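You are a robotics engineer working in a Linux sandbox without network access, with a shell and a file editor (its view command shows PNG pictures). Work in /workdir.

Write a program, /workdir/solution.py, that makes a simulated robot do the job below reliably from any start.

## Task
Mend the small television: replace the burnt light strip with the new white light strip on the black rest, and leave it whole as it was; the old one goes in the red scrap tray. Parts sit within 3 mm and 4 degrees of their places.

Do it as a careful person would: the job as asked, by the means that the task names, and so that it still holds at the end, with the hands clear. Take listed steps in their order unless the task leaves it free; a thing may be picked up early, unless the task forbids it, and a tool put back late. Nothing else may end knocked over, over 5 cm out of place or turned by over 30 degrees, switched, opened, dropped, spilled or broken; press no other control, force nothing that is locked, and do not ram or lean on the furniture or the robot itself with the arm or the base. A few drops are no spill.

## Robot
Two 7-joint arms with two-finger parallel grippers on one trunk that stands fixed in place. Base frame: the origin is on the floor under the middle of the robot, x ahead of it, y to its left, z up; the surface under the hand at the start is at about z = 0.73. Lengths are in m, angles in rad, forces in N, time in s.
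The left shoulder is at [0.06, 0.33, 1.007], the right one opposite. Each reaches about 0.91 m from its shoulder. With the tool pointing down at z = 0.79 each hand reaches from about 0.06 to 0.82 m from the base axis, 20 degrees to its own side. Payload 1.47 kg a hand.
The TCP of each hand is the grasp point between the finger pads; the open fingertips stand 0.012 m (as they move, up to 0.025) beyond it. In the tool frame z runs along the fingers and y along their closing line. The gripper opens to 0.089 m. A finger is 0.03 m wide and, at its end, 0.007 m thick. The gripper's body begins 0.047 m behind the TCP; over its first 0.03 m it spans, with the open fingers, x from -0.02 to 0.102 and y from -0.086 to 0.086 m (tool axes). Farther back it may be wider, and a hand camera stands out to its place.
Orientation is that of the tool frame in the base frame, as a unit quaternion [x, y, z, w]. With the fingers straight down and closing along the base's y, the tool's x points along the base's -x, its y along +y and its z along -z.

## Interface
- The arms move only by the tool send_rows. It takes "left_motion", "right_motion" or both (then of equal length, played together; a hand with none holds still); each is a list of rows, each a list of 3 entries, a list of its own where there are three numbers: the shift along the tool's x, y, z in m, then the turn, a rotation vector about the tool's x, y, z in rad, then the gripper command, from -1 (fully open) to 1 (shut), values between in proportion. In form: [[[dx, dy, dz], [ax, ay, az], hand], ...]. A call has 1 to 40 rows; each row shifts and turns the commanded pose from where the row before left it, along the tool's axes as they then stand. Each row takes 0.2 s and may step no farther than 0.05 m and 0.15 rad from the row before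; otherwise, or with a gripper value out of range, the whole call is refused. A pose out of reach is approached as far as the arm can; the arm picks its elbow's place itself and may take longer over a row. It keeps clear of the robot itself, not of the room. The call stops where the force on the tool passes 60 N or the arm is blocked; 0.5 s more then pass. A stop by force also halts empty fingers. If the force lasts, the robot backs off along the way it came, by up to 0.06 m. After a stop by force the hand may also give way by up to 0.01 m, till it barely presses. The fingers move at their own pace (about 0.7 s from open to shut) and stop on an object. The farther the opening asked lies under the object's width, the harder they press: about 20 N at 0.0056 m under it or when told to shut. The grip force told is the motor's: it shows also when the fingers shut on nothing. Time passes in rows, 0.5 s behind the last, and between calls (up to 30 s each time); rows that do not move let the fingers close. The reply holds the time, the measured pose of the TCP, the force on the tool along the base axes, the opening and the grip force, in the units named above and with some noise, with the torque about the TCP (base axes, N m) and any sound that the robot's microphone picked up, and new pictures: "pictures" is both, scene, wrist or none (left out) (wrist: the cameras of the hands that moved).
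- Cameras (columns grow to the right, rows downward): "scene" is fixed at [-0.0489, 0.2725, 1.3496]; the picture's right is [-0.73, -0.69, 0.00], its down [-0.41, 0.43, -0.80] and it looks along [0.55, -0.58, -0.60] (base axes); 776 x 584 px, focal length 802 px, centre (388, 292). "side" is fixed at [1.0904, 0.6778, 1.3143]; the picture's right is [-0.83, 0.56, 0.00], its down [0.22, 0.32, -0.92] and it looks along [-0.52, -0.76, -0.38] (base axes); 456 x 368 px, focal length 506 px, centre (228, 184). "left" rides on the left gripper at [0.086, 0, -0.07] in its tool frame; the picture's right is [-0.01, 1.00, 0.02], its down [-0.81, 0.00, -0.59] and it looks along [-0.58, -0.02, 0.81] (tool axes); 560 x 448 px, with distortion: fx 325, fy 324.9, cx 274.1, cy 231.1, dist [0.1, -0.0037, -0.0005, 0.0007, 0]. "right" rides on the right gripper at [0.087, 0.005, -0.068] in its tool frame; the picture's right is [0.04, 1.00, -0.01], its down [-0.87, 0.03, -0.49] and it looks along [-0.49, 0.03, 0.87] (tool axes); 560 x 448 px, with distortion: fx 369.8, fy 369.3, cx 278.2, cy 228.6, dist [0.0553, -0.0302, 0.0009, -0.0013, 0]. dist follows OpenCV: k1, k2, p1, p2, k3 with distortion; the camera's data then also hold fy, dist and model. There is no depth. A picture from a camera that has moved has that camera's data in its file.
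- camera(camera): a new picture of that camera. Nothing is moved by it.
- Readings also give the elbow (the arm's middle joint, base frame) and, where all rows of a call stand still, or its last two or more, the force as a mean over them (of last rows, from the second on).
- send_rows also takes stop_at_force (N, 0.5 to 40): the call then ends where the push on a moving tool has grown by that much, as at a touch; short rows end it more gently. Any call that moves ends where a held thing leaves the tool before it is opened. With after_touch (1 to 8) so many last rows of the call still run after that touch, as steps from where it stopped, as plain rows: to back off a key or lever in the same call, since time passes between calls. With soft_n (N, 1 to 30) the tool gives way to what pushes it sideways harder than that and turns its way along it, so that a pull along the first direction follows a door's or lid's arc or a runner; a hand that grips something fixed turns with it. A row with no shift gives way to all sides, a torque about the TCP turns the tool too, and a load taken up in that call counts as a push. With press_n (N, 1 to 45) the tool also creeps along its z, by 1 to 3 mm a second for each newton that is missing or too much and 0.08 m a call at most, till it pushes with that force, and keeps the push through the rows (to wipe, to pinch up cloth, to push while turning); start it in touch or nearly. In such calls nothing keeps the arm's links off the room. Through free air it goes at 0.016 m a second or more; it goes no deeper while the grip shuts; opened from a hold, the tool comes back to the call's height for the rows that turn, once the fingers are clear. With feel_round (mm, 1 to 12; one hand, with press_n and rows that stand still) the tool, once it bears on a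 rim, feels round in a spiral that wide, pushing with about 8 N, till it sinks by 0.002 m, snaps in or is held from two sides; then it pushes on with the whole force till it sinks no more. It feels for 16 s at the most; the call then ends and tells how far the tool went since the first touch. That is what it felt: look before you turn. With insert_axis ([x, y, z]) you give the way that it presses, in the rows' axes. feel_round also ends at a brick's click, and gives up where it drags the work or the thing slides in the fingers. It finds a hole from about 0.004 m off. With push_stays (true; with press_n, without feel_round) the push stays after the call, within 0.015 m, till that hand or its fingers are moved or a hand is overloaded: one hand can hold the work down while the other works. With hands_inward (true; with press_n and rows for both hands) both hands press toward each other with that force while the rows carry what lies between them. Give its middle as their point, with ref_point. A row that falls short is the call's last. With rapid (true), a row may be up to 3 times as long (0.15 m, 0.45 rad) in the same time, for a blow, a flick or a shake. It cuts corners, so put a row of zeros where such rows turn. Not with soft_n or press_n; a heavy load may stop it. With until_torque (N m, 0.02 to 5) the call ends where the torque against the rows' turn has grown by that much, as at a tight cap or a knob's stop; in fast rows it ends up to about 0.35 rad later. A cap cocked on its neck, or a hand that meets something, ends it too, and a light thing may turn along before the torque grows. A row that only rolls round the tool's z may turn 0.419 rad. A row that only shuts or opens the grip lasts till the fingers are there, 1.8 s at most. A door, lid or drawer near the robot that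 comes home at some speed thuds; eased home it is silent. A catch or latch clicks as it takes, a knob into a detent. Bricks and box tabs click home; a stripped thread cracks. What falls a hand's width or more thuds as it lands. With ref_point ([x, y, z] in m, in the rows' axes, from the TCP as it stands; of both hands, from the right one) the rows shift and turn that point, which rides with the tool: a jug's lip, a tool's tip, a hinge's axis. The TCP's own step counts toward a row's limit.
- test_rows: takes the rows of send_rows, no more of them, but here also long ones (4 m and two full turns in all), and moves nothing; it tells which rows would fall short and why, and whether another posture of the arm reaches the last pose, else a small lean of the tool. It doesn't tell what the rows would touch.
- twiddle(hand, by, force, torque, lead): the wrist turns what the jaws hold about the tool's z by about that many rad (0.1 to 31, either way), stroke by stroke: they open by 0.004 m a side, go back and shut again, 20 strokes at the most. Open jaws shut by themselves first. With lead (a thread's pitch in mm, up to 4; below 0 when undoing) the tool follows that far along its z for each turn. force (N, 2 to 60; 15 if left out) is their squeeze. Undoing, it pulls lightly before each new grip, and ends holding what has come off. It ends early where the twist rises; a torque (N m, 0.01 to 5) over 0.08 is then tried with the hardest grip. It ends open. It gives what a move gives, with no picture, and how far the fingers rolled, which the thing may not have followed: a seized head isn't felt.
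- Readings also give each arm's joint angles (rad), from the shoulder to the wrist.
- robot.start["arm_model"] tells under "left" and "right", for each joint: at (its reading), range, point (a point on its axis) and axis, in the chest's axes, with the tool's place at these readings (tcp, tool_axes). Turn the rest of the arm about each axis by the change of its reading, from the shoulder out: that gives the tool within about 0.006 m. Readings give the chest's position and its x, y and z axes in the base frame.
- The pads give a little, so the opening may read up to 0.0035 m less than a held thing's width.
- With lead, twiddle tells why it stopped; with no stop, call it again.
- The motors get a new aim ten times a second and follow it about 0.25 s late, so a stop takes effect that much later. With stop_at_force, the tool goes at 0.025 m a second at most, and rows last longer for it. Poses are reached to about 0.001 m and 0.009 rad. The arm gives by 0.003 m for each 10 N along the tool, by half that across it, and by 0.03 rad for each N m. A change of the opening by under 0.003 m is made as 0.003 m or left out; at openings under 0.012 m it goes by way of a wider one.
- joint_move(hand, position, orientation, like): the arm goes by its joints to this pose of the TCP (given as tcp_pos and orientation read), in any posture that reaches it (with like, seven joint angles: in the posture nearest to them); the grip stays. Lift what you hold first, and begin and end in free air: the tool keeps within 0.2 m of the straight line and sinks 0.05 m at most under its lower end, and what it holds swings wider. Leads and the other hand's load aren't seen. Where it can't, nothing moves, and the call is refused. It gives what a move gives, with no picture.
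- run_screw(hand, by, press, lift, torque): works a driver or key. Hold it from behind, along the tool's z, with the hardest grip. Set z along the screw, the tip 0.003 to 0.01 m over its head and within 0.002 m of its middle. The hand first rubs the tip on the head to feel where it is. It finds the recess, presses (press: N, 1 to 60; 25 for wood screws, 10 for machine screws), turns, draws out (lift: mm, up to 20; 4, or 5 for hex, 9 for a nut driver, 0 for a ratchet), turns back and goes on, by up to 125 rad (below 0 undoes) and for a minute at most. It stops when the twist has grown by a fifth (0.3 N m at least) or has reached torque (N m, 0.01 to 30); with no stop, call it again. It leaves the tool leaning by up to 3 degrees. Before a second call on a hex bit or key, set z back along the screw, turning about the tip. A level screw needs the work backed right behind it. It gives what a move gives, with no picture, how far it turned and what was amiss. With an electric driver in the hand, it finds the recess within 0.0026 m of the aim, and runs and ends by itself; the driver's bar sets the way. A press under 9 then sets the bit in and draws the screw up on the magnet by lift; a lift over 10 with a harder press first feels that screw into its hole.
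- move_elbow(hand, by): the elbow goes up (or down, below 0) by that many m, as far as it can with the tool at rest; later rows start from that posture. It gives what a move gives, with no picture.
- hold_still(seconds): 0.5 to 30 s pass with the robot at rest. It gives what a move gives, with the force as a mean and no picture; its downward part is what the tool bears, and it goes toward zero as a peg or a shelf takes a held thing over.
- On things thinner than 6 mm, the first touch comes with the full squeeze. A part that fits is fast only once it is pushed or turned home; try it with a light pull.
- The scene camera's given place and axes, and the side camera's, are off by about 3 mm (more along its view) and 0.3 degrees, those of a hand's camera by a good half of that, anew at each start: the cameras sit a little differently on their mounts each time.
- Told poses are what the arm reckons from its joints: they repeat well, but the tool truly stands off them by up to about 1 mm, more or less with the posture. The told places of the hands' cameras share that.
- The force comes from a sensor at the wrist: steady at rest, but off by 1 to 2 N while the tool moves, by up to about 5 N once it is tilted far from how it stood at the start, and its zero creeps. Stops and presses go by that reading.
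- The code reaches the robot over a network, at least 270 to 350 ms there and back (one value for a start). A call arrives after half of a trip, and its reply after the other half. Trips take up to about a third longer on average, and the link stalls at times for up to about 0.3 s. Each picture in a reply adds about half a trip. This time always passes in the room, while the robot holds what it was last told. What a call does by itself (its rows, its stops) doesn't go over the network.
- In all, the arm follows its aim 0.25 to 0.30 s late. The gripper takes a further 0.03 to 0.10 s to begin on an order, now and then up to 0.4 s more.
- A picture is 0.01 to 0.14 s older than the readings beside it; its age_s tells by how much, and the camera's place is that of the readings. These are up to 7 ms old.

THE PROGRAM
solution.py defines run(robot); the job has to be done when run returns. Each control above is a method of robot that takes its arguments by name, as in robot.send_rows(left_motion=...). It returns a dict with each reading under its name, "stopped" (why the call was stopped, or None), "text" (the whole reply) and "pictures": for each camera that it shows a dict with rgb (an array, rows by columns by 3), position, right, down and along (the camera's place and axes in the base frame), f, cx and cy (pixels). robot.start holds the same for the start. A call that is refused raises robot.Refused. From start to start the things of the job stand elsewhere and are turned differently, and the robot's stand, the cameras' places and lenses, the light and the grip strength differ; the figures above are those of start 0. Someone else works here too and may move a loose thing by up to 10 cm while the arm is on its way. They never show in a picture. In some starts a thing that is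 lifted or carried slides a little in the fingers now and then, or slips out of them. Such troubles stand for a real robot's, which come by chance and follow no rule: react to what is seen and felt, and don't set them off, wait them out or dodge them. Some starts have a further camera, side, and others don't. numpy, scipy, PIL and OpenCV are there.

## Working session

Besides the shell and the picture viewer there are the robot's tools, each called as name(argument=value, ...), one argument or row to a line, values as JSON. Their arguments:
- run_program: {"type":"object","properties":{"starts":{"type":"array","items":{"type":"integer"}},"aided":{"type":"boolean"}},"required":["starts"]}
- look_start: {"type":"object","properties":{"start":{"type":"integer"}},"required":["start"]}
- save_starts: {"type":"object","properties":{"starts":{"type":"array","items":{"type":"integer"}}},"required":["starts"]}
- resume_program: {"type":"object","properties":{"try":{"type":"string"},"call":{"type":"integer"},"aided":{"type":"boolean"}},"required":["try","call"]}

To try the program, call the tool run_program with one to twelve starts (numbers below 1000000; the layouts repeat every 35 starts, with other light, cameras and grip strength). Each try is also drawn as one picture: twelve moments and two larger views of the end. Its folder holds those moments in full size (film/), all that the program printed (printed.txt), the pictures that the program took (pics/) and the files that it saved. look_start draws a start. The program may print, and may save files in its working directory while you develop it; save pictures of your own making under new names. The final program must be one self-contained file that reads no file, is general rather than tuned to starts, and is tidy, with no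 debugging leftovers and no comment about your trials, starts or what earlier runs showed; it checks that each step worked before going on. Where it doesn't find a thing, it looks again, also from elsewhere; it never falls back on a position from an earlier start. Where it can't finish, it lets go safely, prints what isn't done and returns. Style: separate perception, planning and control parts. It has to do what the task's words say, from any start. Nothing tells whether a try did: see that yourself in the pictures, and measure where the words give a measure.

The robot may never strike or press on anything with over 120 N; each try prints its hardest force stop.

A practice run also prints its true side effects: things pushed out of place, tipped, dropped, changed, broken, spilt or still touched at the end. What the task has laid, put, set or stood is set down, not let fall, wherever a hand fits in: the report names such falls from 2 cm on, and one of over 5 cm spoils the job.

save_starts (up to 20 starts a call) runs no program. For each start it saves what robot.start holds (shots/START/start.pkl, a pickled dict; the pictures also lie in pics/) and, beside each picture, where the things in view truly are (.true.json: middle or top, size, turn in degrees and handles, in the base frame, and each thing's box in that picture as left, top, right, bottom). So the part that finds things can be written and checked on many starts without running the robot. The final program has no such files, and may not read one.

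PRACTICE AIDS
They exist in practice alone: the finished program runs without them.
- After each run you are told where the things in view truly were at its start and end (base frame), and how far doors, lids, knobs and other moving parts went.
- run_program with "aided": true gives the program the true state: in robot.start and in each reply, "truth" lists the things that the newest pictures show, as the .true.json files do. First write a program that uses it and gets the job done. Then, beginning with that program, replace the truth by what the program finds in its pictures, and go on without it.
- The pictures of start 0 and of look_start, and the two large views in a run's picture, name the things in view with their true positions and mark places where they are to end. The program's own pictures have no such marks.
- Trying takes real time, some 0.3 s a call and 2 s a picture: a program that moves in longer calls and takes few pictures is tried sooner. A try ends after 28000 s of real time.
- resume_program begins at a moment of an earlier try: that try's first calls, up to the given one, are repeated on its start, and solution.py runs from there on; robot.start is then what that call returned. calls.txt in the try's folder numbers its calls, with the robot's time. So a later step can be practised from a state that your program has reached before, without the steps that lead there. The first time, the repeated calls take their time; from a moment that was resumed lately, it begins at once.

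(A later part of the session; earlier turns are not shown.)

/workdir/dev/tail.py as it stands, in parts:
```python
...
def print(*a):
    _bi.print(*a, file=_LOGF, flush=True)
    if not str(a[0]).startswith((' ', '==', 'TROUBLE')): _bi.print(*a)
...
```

View /tmp/ends068.png

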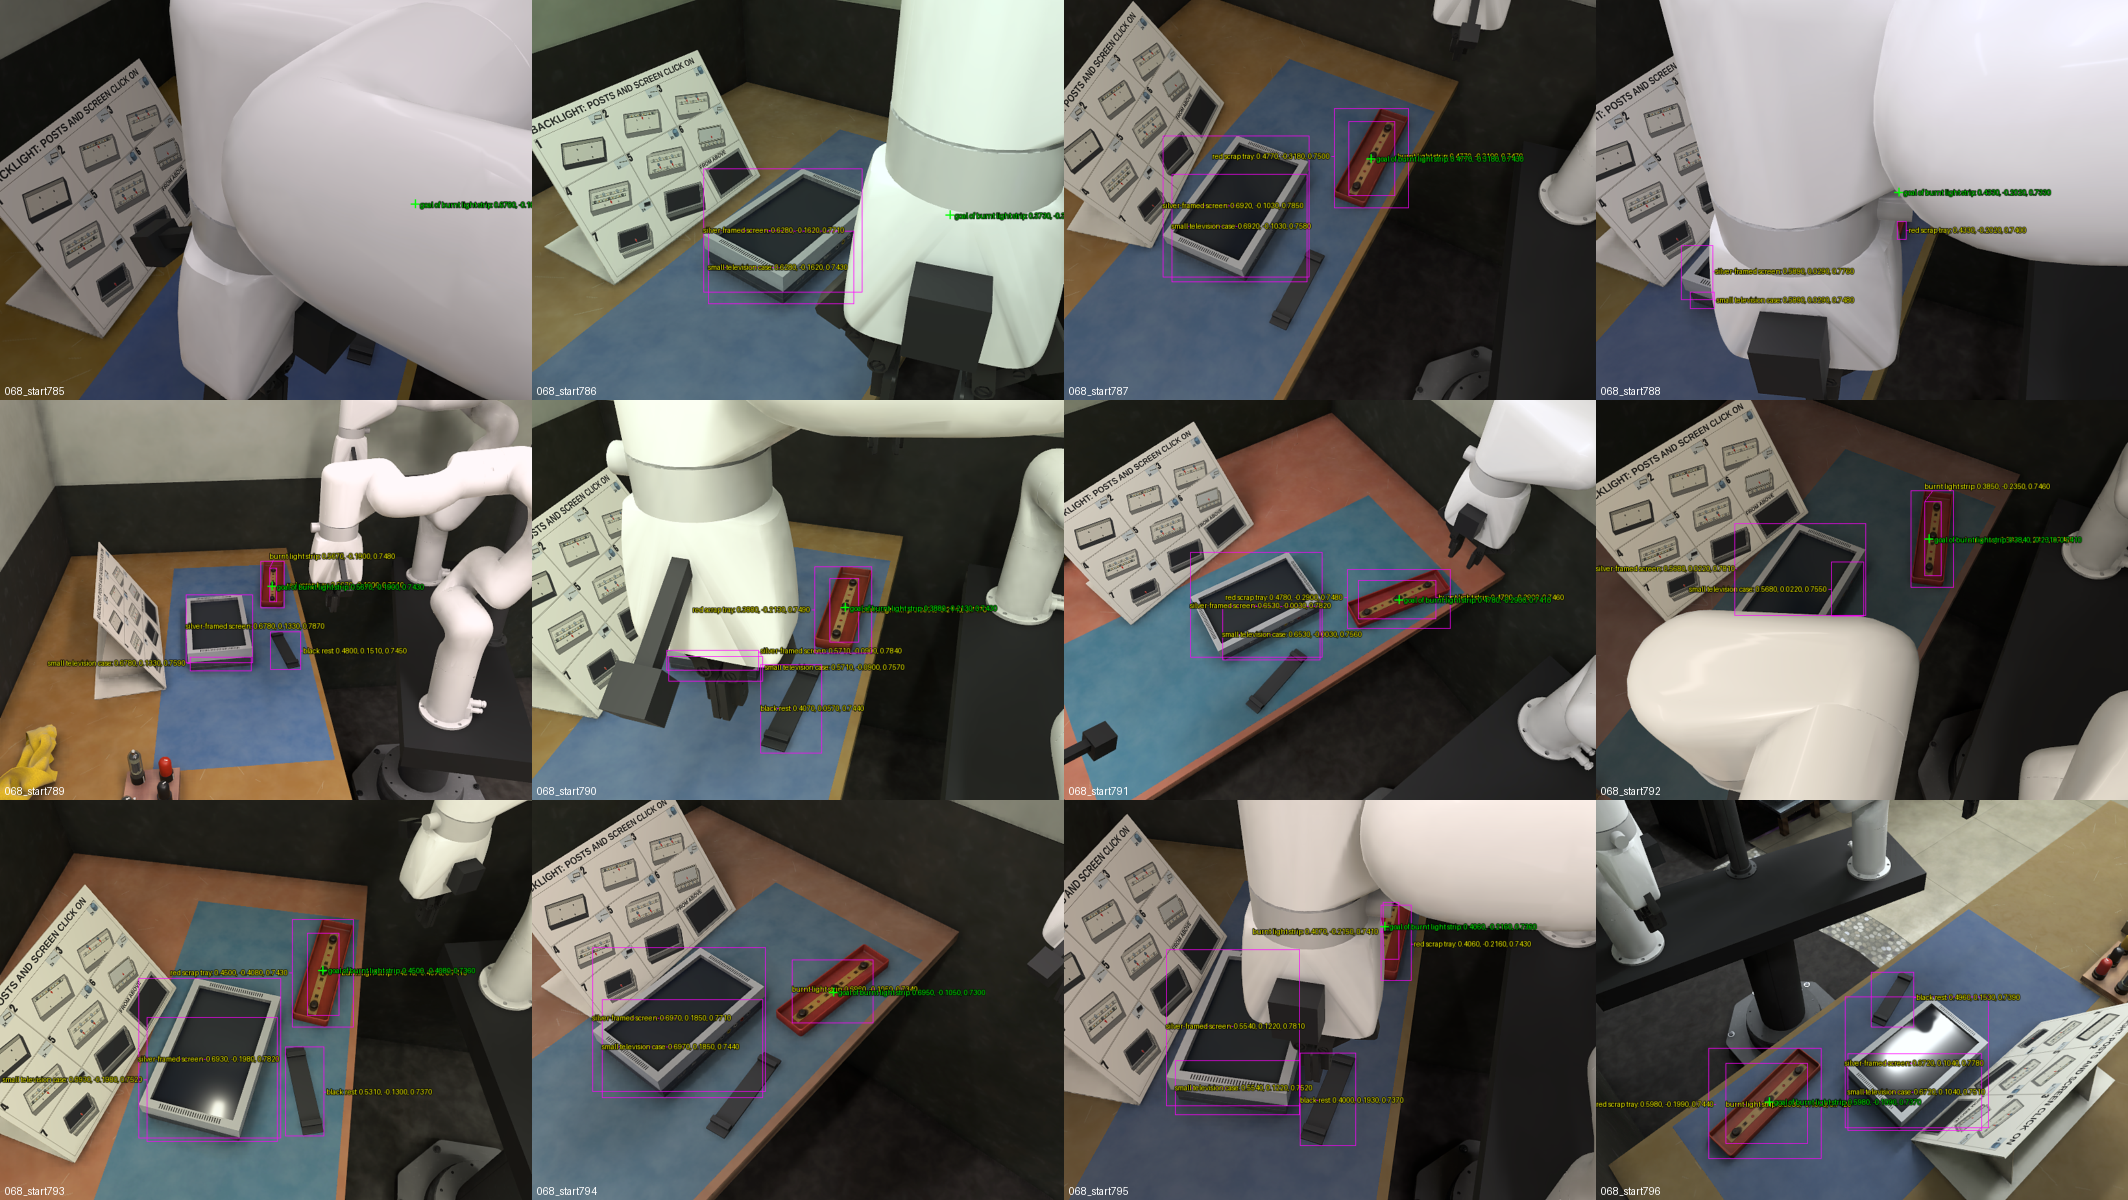

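View /workdir/runs/068_start785/film.png

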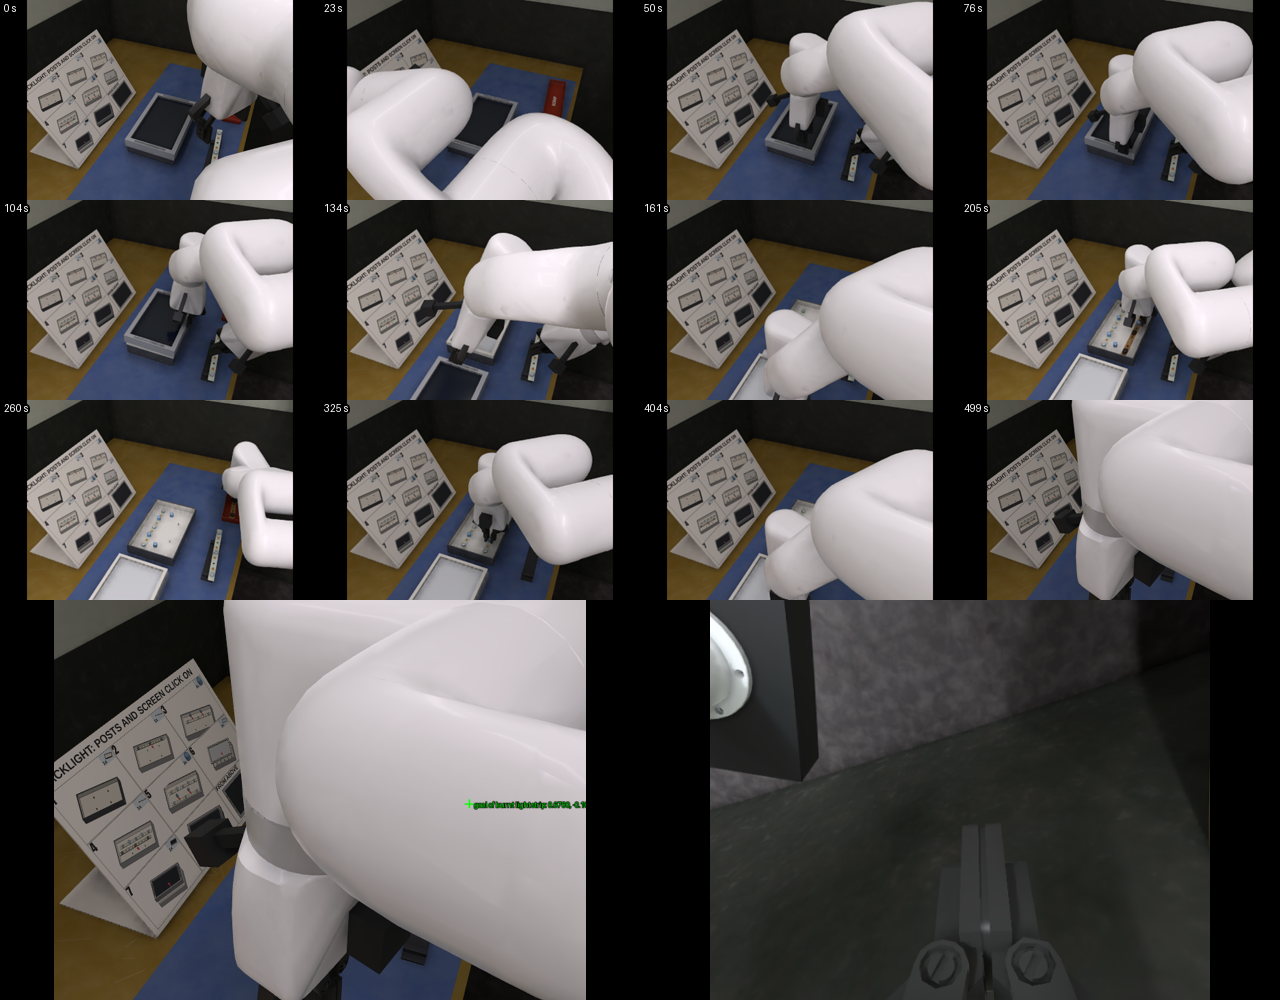

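```bash
cd /workdir && cat src/70_job.py
```

```text
# =============================================================================
# The job
# =============================================================================

ATTEMPTS = 10    # at each step


class Repair(Worker):
    """Each step can be begun again from wherever a failed attempt has left the parts."""

    def __init__(self, robot):
        super().__init__(robot)
        self.survey = [View(picture, self.hands.tool(name), FULL_OPENING, self.hands.mount_errors[name])
                       if name in HANDS else View(picture) for name, picture in robot.start["pictures"].items()]
        self.latched = True
        self.side = None    # of the burnt strip
        self.slides = 0     # of posts in the fingers while they were pressed on

    def steps(self):
        return [("find the television", self.find_set),
                ("find the new strip and the scrap tray", self.find_loose_parts),
                ("take off the screen", self.take_off_screen),
                ("take off the diffuser", self.take_off_diffuser),
                ("tell which strip is burnt", self.find_burnt_strip),
                ("pull the first post", functools.partial(self.pull_post, 1)),
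                ("pull the second post", functools.partial(self.pull_post, -1)),
                ("put the burnt strip in the scrap tray", self.scrap_old_strip),
                ("fit the new strip", self.fit_new_strip),
                ("press on the first post", functools.partial(self.refit_post, 1)),
                ("press on the second post", functools.partial(self.refit_post, -1)),
                ("put back the diffuser", self.refit_diffuser),
                ("put back the screen", self.refit_screen)]

    # --- Surveying ---

    def find_set(self):
        sightings = [spot_screen(view, shift(0.55, 0, 0.79), 0.6) for view in self.survey]
        if not any(sightings):
            self.look_round()
            raise Trouble("no camera shows it")
        rough = max(filter(None, sightings), key=lambda sighting: sighting.support * sighting.share)
        self.use(Bench(rough.pose, rough.growth), self.survey)
        hand, tool = self.choose_view(self.bench.screen.corners(margin=0.04))
        views = [self.look_from(hand, tool)]
        aside = self.planner.sidestep(hand, self.bench.screen.corners(margin=0.015))
        if aside is not None:
            views.append(self.look_from(hand, aside))
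        exact = measure_screen(views, rough.pose) if aside is not None else None
        if exact is None or exact.share < 0.92 - 0.05 * len(self.planner.vain_eyes):    # a lamp's glare can spoil an edge
            self.survey = views + [self.look("scene")]
            self.planner.vain_eyes.append(views[0].eye)
            raise Trouble("it can't be measured from here")
        self.survey += views + [self.look("scene")]
        self.use(Bench(exact.pose, exact.growth), self.survey)

    def look_round(self):
        """Begin the survey afresh, with both hands a little higher and turned."""
        for hand in HANDS:
            unwinding = np.sign(self.hands.joints(hand)[6]) * SIDE[hand]
            self.hands.move(hand, raised(self.hands.aims[hand], 0.02) @ turn(Z, 0.8 * unwinding))
        self.survey = [self.look(camera) for camera in ("scene", *HANDS)]

    def find_loose_parts(self):
        bench = self.bench
        for part, rest_height in ((bench.new_strip, 0.012), (bench.tray, 0.0)):
            near = raised(bench.on_table(part, bench.case.pose @ shift(-0.1)), rest_height)
            for views in ([view for view in self.survey if view.tool is not None], self.survey[:1]):
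                if part.pose is None:
                    part.pose = self.scan(part, views, near, 0.4, leniency=0.05)
            if part.pose is None:
                self.locate(part)

    # --- Taking apart ---

    def take_off_screen(self):
        bench, screen = self.bench, self.bench.screen
        if self.latched:
            self.unlatch_screen()
        elif bench.diffuser.pose is not None:    # the screen may have dragged it along
            view = self.view_of(bench.diffuser.corners(margin=0.05))
            view.hide(screen.corners(margin=0.01))
            self.track(bench.diffuser, view, radius=0.08)
        for side in (1, -1):
            if not self.planner.parking(screen):
                beside = bench.on_table(screen, bench.case.pose @ shift(-0.05, side * 0.3))
                self.survey.append(self.view_of(screen.corners(beside, margin=0.04)))
                self.use(bench, self.survey)
        _, _, place = self.pick(screen, lambda: self.planner.parking(screen))
        if overlap(screen.corners(), bench.case.corners()):
            self.latched = not self.lift_off()
            if self.latched:
                raise Trouble("its catch still holds")
            bench.put_in_set(bench.diffuser, shift(z=bench.diffuser.seat_height))
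        self.set_down(place)

    def unlatch_screen(self):
        screen = self.bench.screen
        hand, _, prop, outward = required(self.planner.pry(), "the hands can't get at it")
        self.travel(OTHER[hand], screen.pose @ approach_to(prop, outward)[0], 0.0)
        _, _, prop, outward = self.pick(screen, self.planner.pry)
        self.latched = not self.pry(prop, outward)
        self.let_go()
        if self.latched:
            raise Trouble("its catch doesn't let go")

    def take_off_diffuser(self):
        diffuser, screen = self.bench.diffuser, self.bench.screen
        if not overlap(diffuser.corners(), screen.corners()):
            self.inspect(screen)
        _, _, place = self.pick(diffuser, lambda: self.planner.parking(diffuser))
        self.set_down(place)

    def find_burnt_strip(self):
        bench, case = self.bench, self.bench.case
        view = self.inspect(case)
        redness = {side: bench.old_strip.shade([view], case.pose @ case.seat(side), REDNESS) for side in (-1, 1)}
        self.side = max(redness, key=redness.get)
        if not redness[self.side] > redness[-self.side] + 0.1:
            self.planner.vain_eyes.append(view.eye)
            raise Trouble("both strips look alike from here")
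        bench.put_in_set(bench.old_strip, case.seat(self.side))
        bench.put_in_set(case.strip, case.seat(-self.side))
        for (side, end), post in bench.posts.items():
            bench.put_in_set(post, case.pin(side, end))

    def pull_post(self, end):
        case, post = self.bench.case, self.bench.posts[self.side, end]
        if tilt_of(post.pose) > 0.1:
            self.stand_up(post, case.pose @ case.lane(end))
        self.pick(post, lambda: self.planner.grip(post, case.pose @ case.lane(end)))
        if not self.twist_off():
            raise Trouble("it doesn't come off")
        hand = self.set_down(case.pose @ case.lane(end))
        if not self.track(case, self.look(hand)):    # the twisting may have turned it
            self.inspect(case)
        self.bench.put_in_set(post, inverse(case.pose) @ post.pose)

    def scrap_old_strip(self):
        strip, tray = self.bench.old_strip, self.bench.tray

        def place():
            return facing(raised(tray.pose, -tray.depth - strip.bottom), strip.pose)

        if self.is_scrapped():
            return
        hand, _ = self.pick(strip, lambda: self.planner.grip(strip, place()))
        self.bench.case.filled_seats = (-self.side,)
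        self.carry(place())
        view = self.look(hand)
        view.hide(strip.corners(margin=0.003))
        if not self.track(tray, view, partly=True):
            self.locate(tray)
        self.set_down(place())
        if not self.is_scrapped():
            raise Trouble("it doesn't lie in the tray")

    def is_scrapped(self):
        strip, tray = self.bench.old_strip, self.bench.tray
        self.inspect(tray)
        if strip not in self.bench.in_set:
            self.inspect(strip)
        return tray.covers(strip.corners()) and strip.corners()[:, 2].max() < tray.pose[2, 3] + 0.003

    # --- Putting together ---

    def fit_new_strip(self):
        strip, case = self.bench.new_strip, self.bench.case
        seat = case.seat(self.side)
        strip.pose = facing(strip.pose, case.pose)
        self.inspect(case)
        hand, _ = self.pick(strip, lambda: self.planner.grip(strip, case.pose @ seat))
        strip.outline_shows = False
        with self.or_put_back():
            self.carry(case.pose @ seat)
            self.see_held(self.look(hand))
            self.insert(seat, case.pin_height, slack=0.0025, camera=hand)
        self.leave_in_seat(seat, hand)
        case.filled_seats = (-1, 1)

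    def refit_post(self, end):
        """A post is worked on in the fingers. If the pads keep sliding, they only set it on and a fingertip does the rest."""
        case, post = self.bench.case, self.bench.posts[self.side, end]
        pin, pads_hold = case.pin(self.side, end), self.slides < 2
        if tilt_of(post.pose) > 0.1 or not post.covers((case.pose @ case.lane(end))[:3, 3]):
            self.pull_post(end)
        self.pick(post, lambda: self.planner.grip(post, case.pose @ pin))
        with self.or_put_back():
            self.carry(case.pose @ pin)
            if not self.feel_in(pin, case.pin_height, slack=case.pin_height - 0.0012):
                self.lower(case.pose @ pin)    # a tight post resists from the very top of its pin
            clicked = self.twist_on(30.0 if pads_hold else 5.0)
            if pads_hold and not clicked:
                self.slides += 1
                raise Trouble("it slides in the fingers")
        self.release()
        if not clicked and not self.push_home(post, post.top * Z, 40.0):
            self.locate(post)
            raise Trouble("it doesn't click")
        self.bench.put_in_set(post, pin)

    def refit_diffuser(self):
        diffuser = self.bench.diffuser
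        if not self.is_seated(diffuser, or_else=self.take_off_diffuser):
            self.refit_panel(diffuser, self.bench.case, diffuser.seat_height, slack=0.003)

    def refit_screen(self):
        screen, diffuser = self.bench.screen, self.bench.diffuser
        if not self.is_seated(screen, or_else=self.take_off_screen):
            self.refit_panel(screen, diffuser, screen.seat_height - diffuser.seat_height, slack=0.004)
        if not self.push_home(screen, -screen.depth * Z, 55.0):
            self.take_off_screen()
            raise Trouble("it doesn't click")

    def is_seated(self, panel, or_else):
        """Whether a panel lies in its seat. If it lies amiss on the case, `or_else` is done."""
        case, seat = self.bench.case, shift(z=panel.seat_height)
        if overlap(panel.corners(), case.corners()):
            self.inspect(panel)
            if lies_at(panel, case.pose @ seat):
                self.bench.put_in_set(panel, seat)
                return True
            or_else()
        return False

    def refit_panel(self, panel, base, height, slack):
        """Lay a panel into its seat, at this height on a base. The other hand's camera sees first the base and then
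        the held panel from one and the same pose, so that its errors drop out."""
        planned = raised(base.pose, height)
        hand, grip = required(self.planner.grip(panel, planned), f"no hand can get at the {panel.name}")
        self.travel(hand, raised(panel.pose @ grip, HOVER), open_width(panel))
        both = np.vstack([base.corners(margin=0.005), panel.corners(raised(planned, 0.025), margin=0.005)])
        carrying = self.planner.carry_room(hand, panel, grip, [planned, raised(planned, 0.03)])
        watcher, lookout = self.choose_view(both, [OTHER[hand]], carrying)
        view = self.look_from(watcher, lookout)
        if not self.track(base, view):
            self.locate(base)
        place = raised(level(base.pose[:3, 3], yaw_of(base.pose)), height)
        if difference(place, planned)[0] > 0.012:
            raise Trouble(f"the {base.name} has been moved")
        seat = inverse(self.bench.case.pose) @ place
        self.pick(panel, lambda: self.planner.grip(panel, place, hands=[hand]))
        with self.or_put_back():
            self.carry(place)
            self.planner.vain_eyes.append(view.eye)    # should it not go in
            self.see_held(self.look_from(watcher, lookout))
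            self.insert(seat, -panel.bottom - height, slack, watcher)
        self.leave_in_seat(seat, watcher)


def run(robot):
    repair = Repair(robot)
    steps = repair.steps()
    for index, (name, step) in enumerate(steps):
        repair.planner.forget_attempts()
        for _ in range(ATTEMPTS):
            try:
                step()
                break
            except (Trouble, robot.Refused) as trouble:
                print(f"Couldn't {name}: {trouble}.")
                repair.stand_back()
        else:
            print("Not done:", "; ".join(name for name, _ in steps[index:]))
            return
    repair.stand_back()
```

```bash
cd /workdir && ls runs/068_start785/pics | grep png | tr '\n' ' '; python - <<'E'
from PIL import Image, ImageDraw
import glob
fs=sorted(glob.glob('runs/068_start785/pics/*.png'))
print(len(fs))
fs=fs[-30:]
M=Image.new('RGB',(336*6,269*5))
for i,f in enumerate(fs):
    im=Image.open(f).convert('RGB').resize((336,269)); ImageDraw.Draw(im).text((5,5),f.split('/')[-1],fill=(255,255,0))
    M.paste(im,(336*(i%6),269*(i//6)))
M.save('/tmp/p785.png')
E
```

```text
000_left.png 000_right.png 000_scene.png 000_side.png 003_left.png 005_left.png 006_scene.png 012_left.png 014_left.png 015_scene.png 025_left.png 046_left.png 072_left.png 076_left.png 080_left.png 093_left.png 096_left.png 100_left.png 112_left.png 113_left.png 115_left.png 127_left.png 128_left.png 132_right.png 137_left.png 144_left.png 150_left.png 154_left.png 156_left.png 160_left.png 163_left.png 169_left.png 171_left.png 173_left.png 179_left.png 181_left.png 197_left.png 218_right.png 219_left.png 226_right.png 228_right.png 230_right.png 235_right.png 242_right.png 243_left.png 249_right.png 251_right.png 253_right.png 259_right.png 262_left.png 50
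```

View /tmp/p785.png

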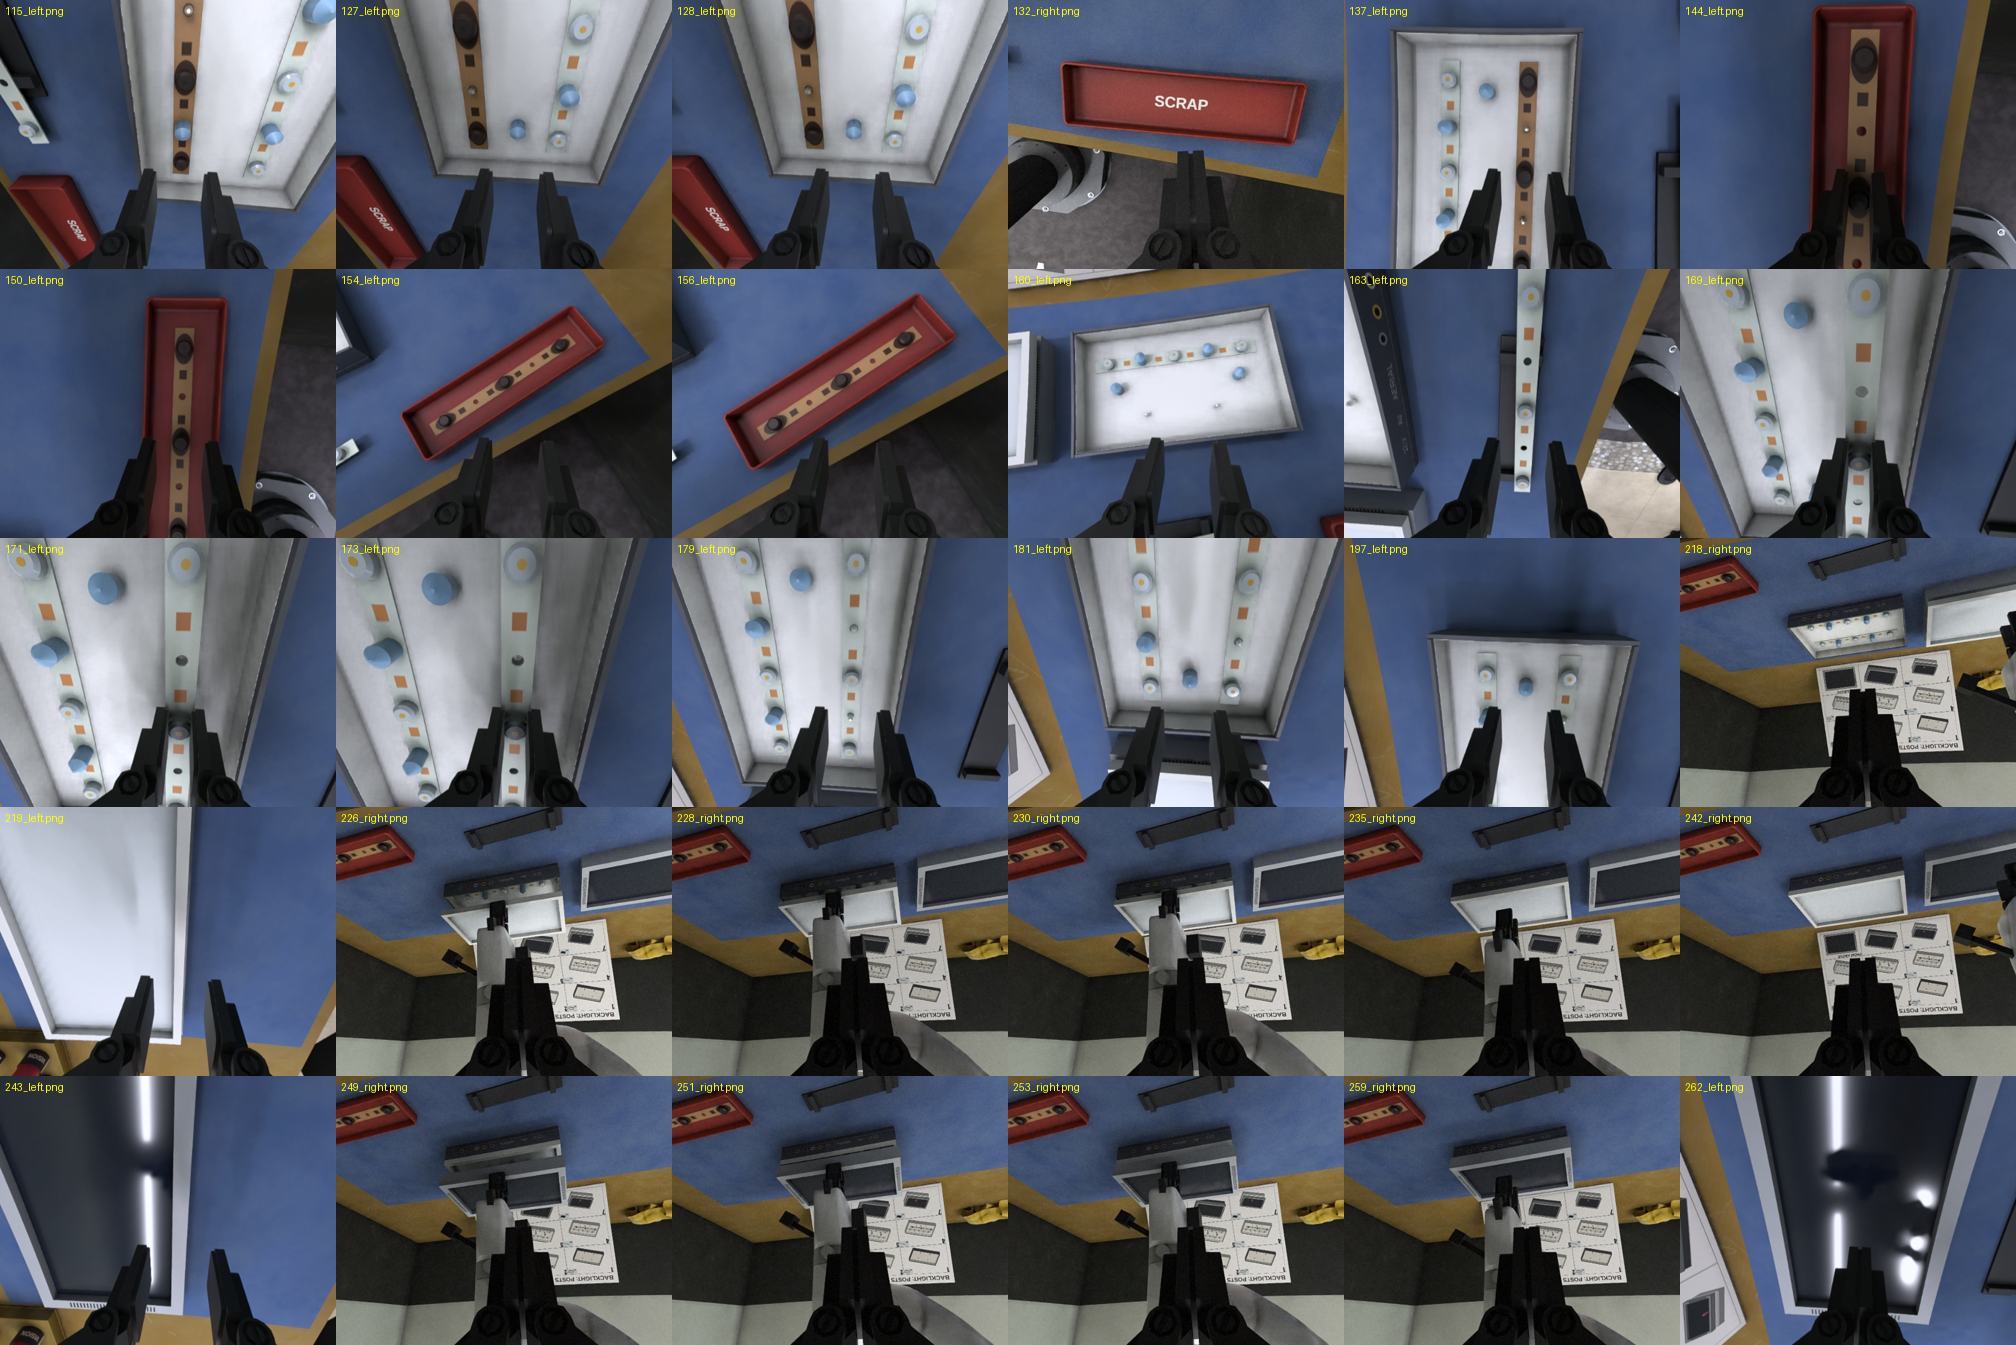

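```bash
cd /workdir && python - <<'E'
from PIL import Image, ImageDraw
import glob,os
M=Image.new('RGB',(560*4,448*3))
for i,d in enumerate(sorted(glob.glob('runs/068_start*'))):
    fs=sorted(glob.glob(d+'/pics/*.png')); n=[int(os.path.basename(f)[:3]) for f in fs]
    k=[j for j in range(1,len(n)) if n[j]-n[j-1]>=17][-1]
    im=Image.open(fs[k]).convert('RGB').resize((560,448)); ImageDraw.Draw(im).text((5,5),fs[k],fill=(255,255,0))
    M.paste(im,(560*(i%4),448*(i//4)))
M.save('/tmp/in068.png')
E
```

```text
(no output)
```

View /tmp/in068.png

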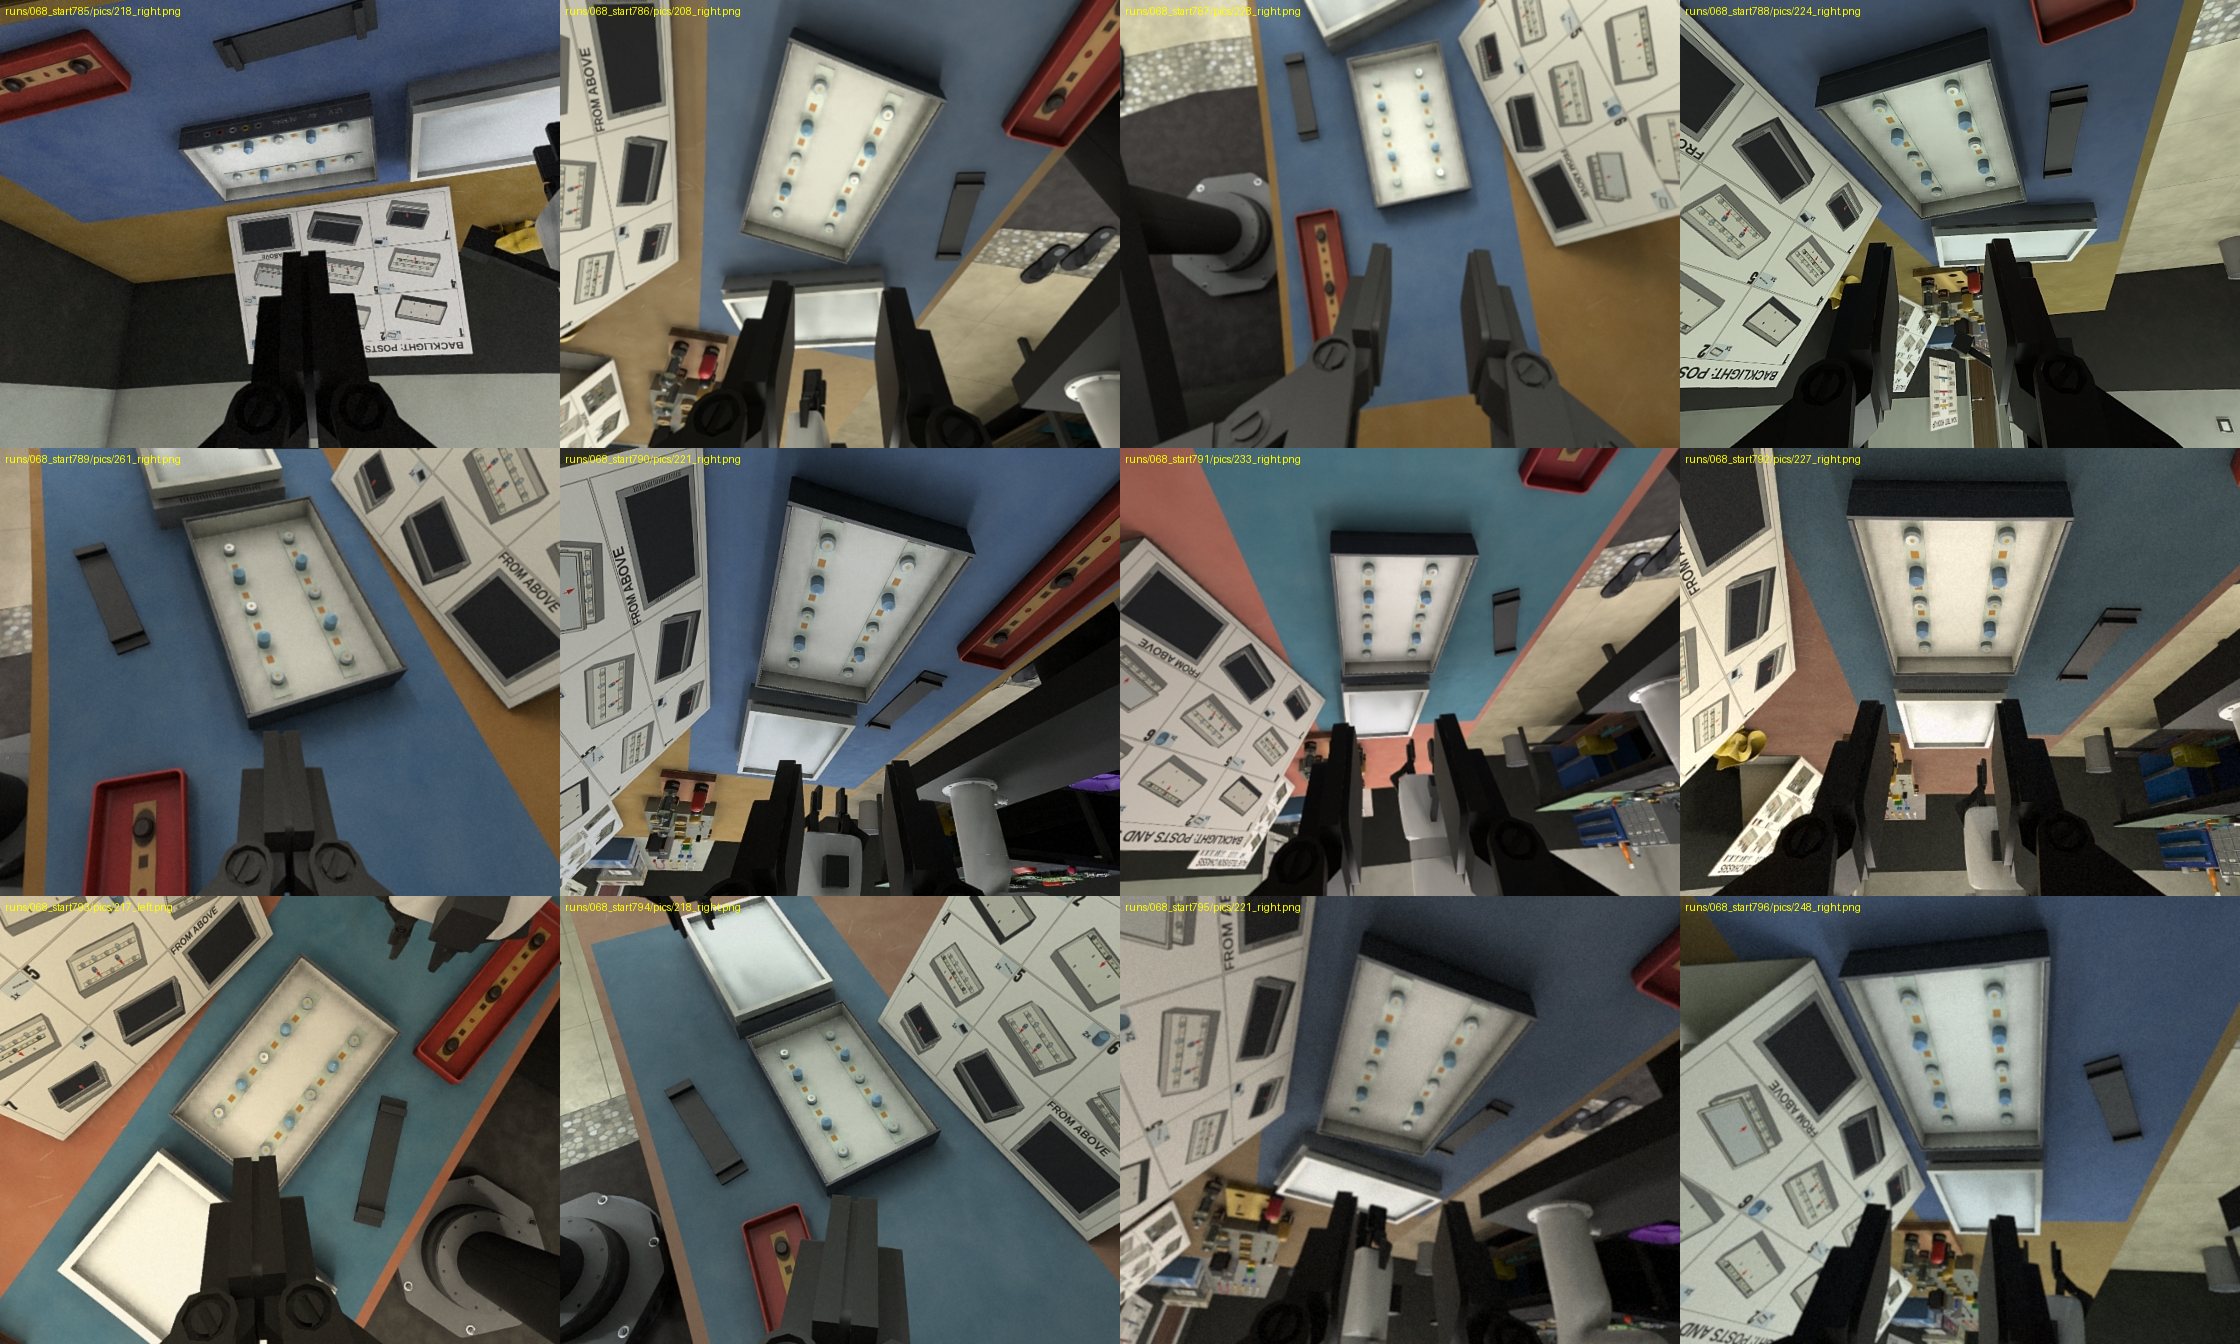

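```bash
cd /workdir && python - <<'E'
from PIL import Image, ImageDraw
import glob,os
fs=sorted(glob.glob('runs/068_start789/pics/*.png'))
print([os.path.basename(f) for f in fs])
fs=[f for f in fs if 100<=int(os.path.basename(f)[:3])<=180][:24]
M=Image.new('RGB',(336*6,269*4))
for i,f in enumerate(fs):
    im=Image.open(f).convert('RGB').resize((336,269)); ImageDraw.Draw(im).text((5,5),f.split('/')[-1],fill=(255,255,0))
    M.paste(im,(336*(i%6),269*(i//6)))
M.save('/tmp/p789.png')
E
```

```text
['000_left.png', '000_right.png', '000_scene.png', '000_side.png', '003_right.png', '005_right.png', '006_scene.png', '017_left.png', '040_left.png', '065_left.png', '069_left.png', '074_left.png', '085_left.png', '090_right.png', '097_left.png', '109_left.png', '110_left.png', '112_left.png', '123_left.png', '126_left.png', '129_left.png', '131_left.png', '136_left.png', '143_left.png', '151_left.png', '154_left.png', '157_left.png', '162_left.png', '166_left.png', '179_left.png', '180_left.png', '183_right.png', '185_left.png', '193_left.png', '199_left.png', '202_left.png', '204_left.png', '207_left.png', '210_left.png', '215_left.png', '217_left.png', '219_left.png', '225_left.png', '227_left.png', '242_left.png', '261_right.png', '262_left.png', '269_right.png', '271_right.png', '273_right.png', '278_right.png', '284_right.png', '285_left.png', '291_right.png', '293_right.png', '295_right.png', '300_right.png', '303_left.png']
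```

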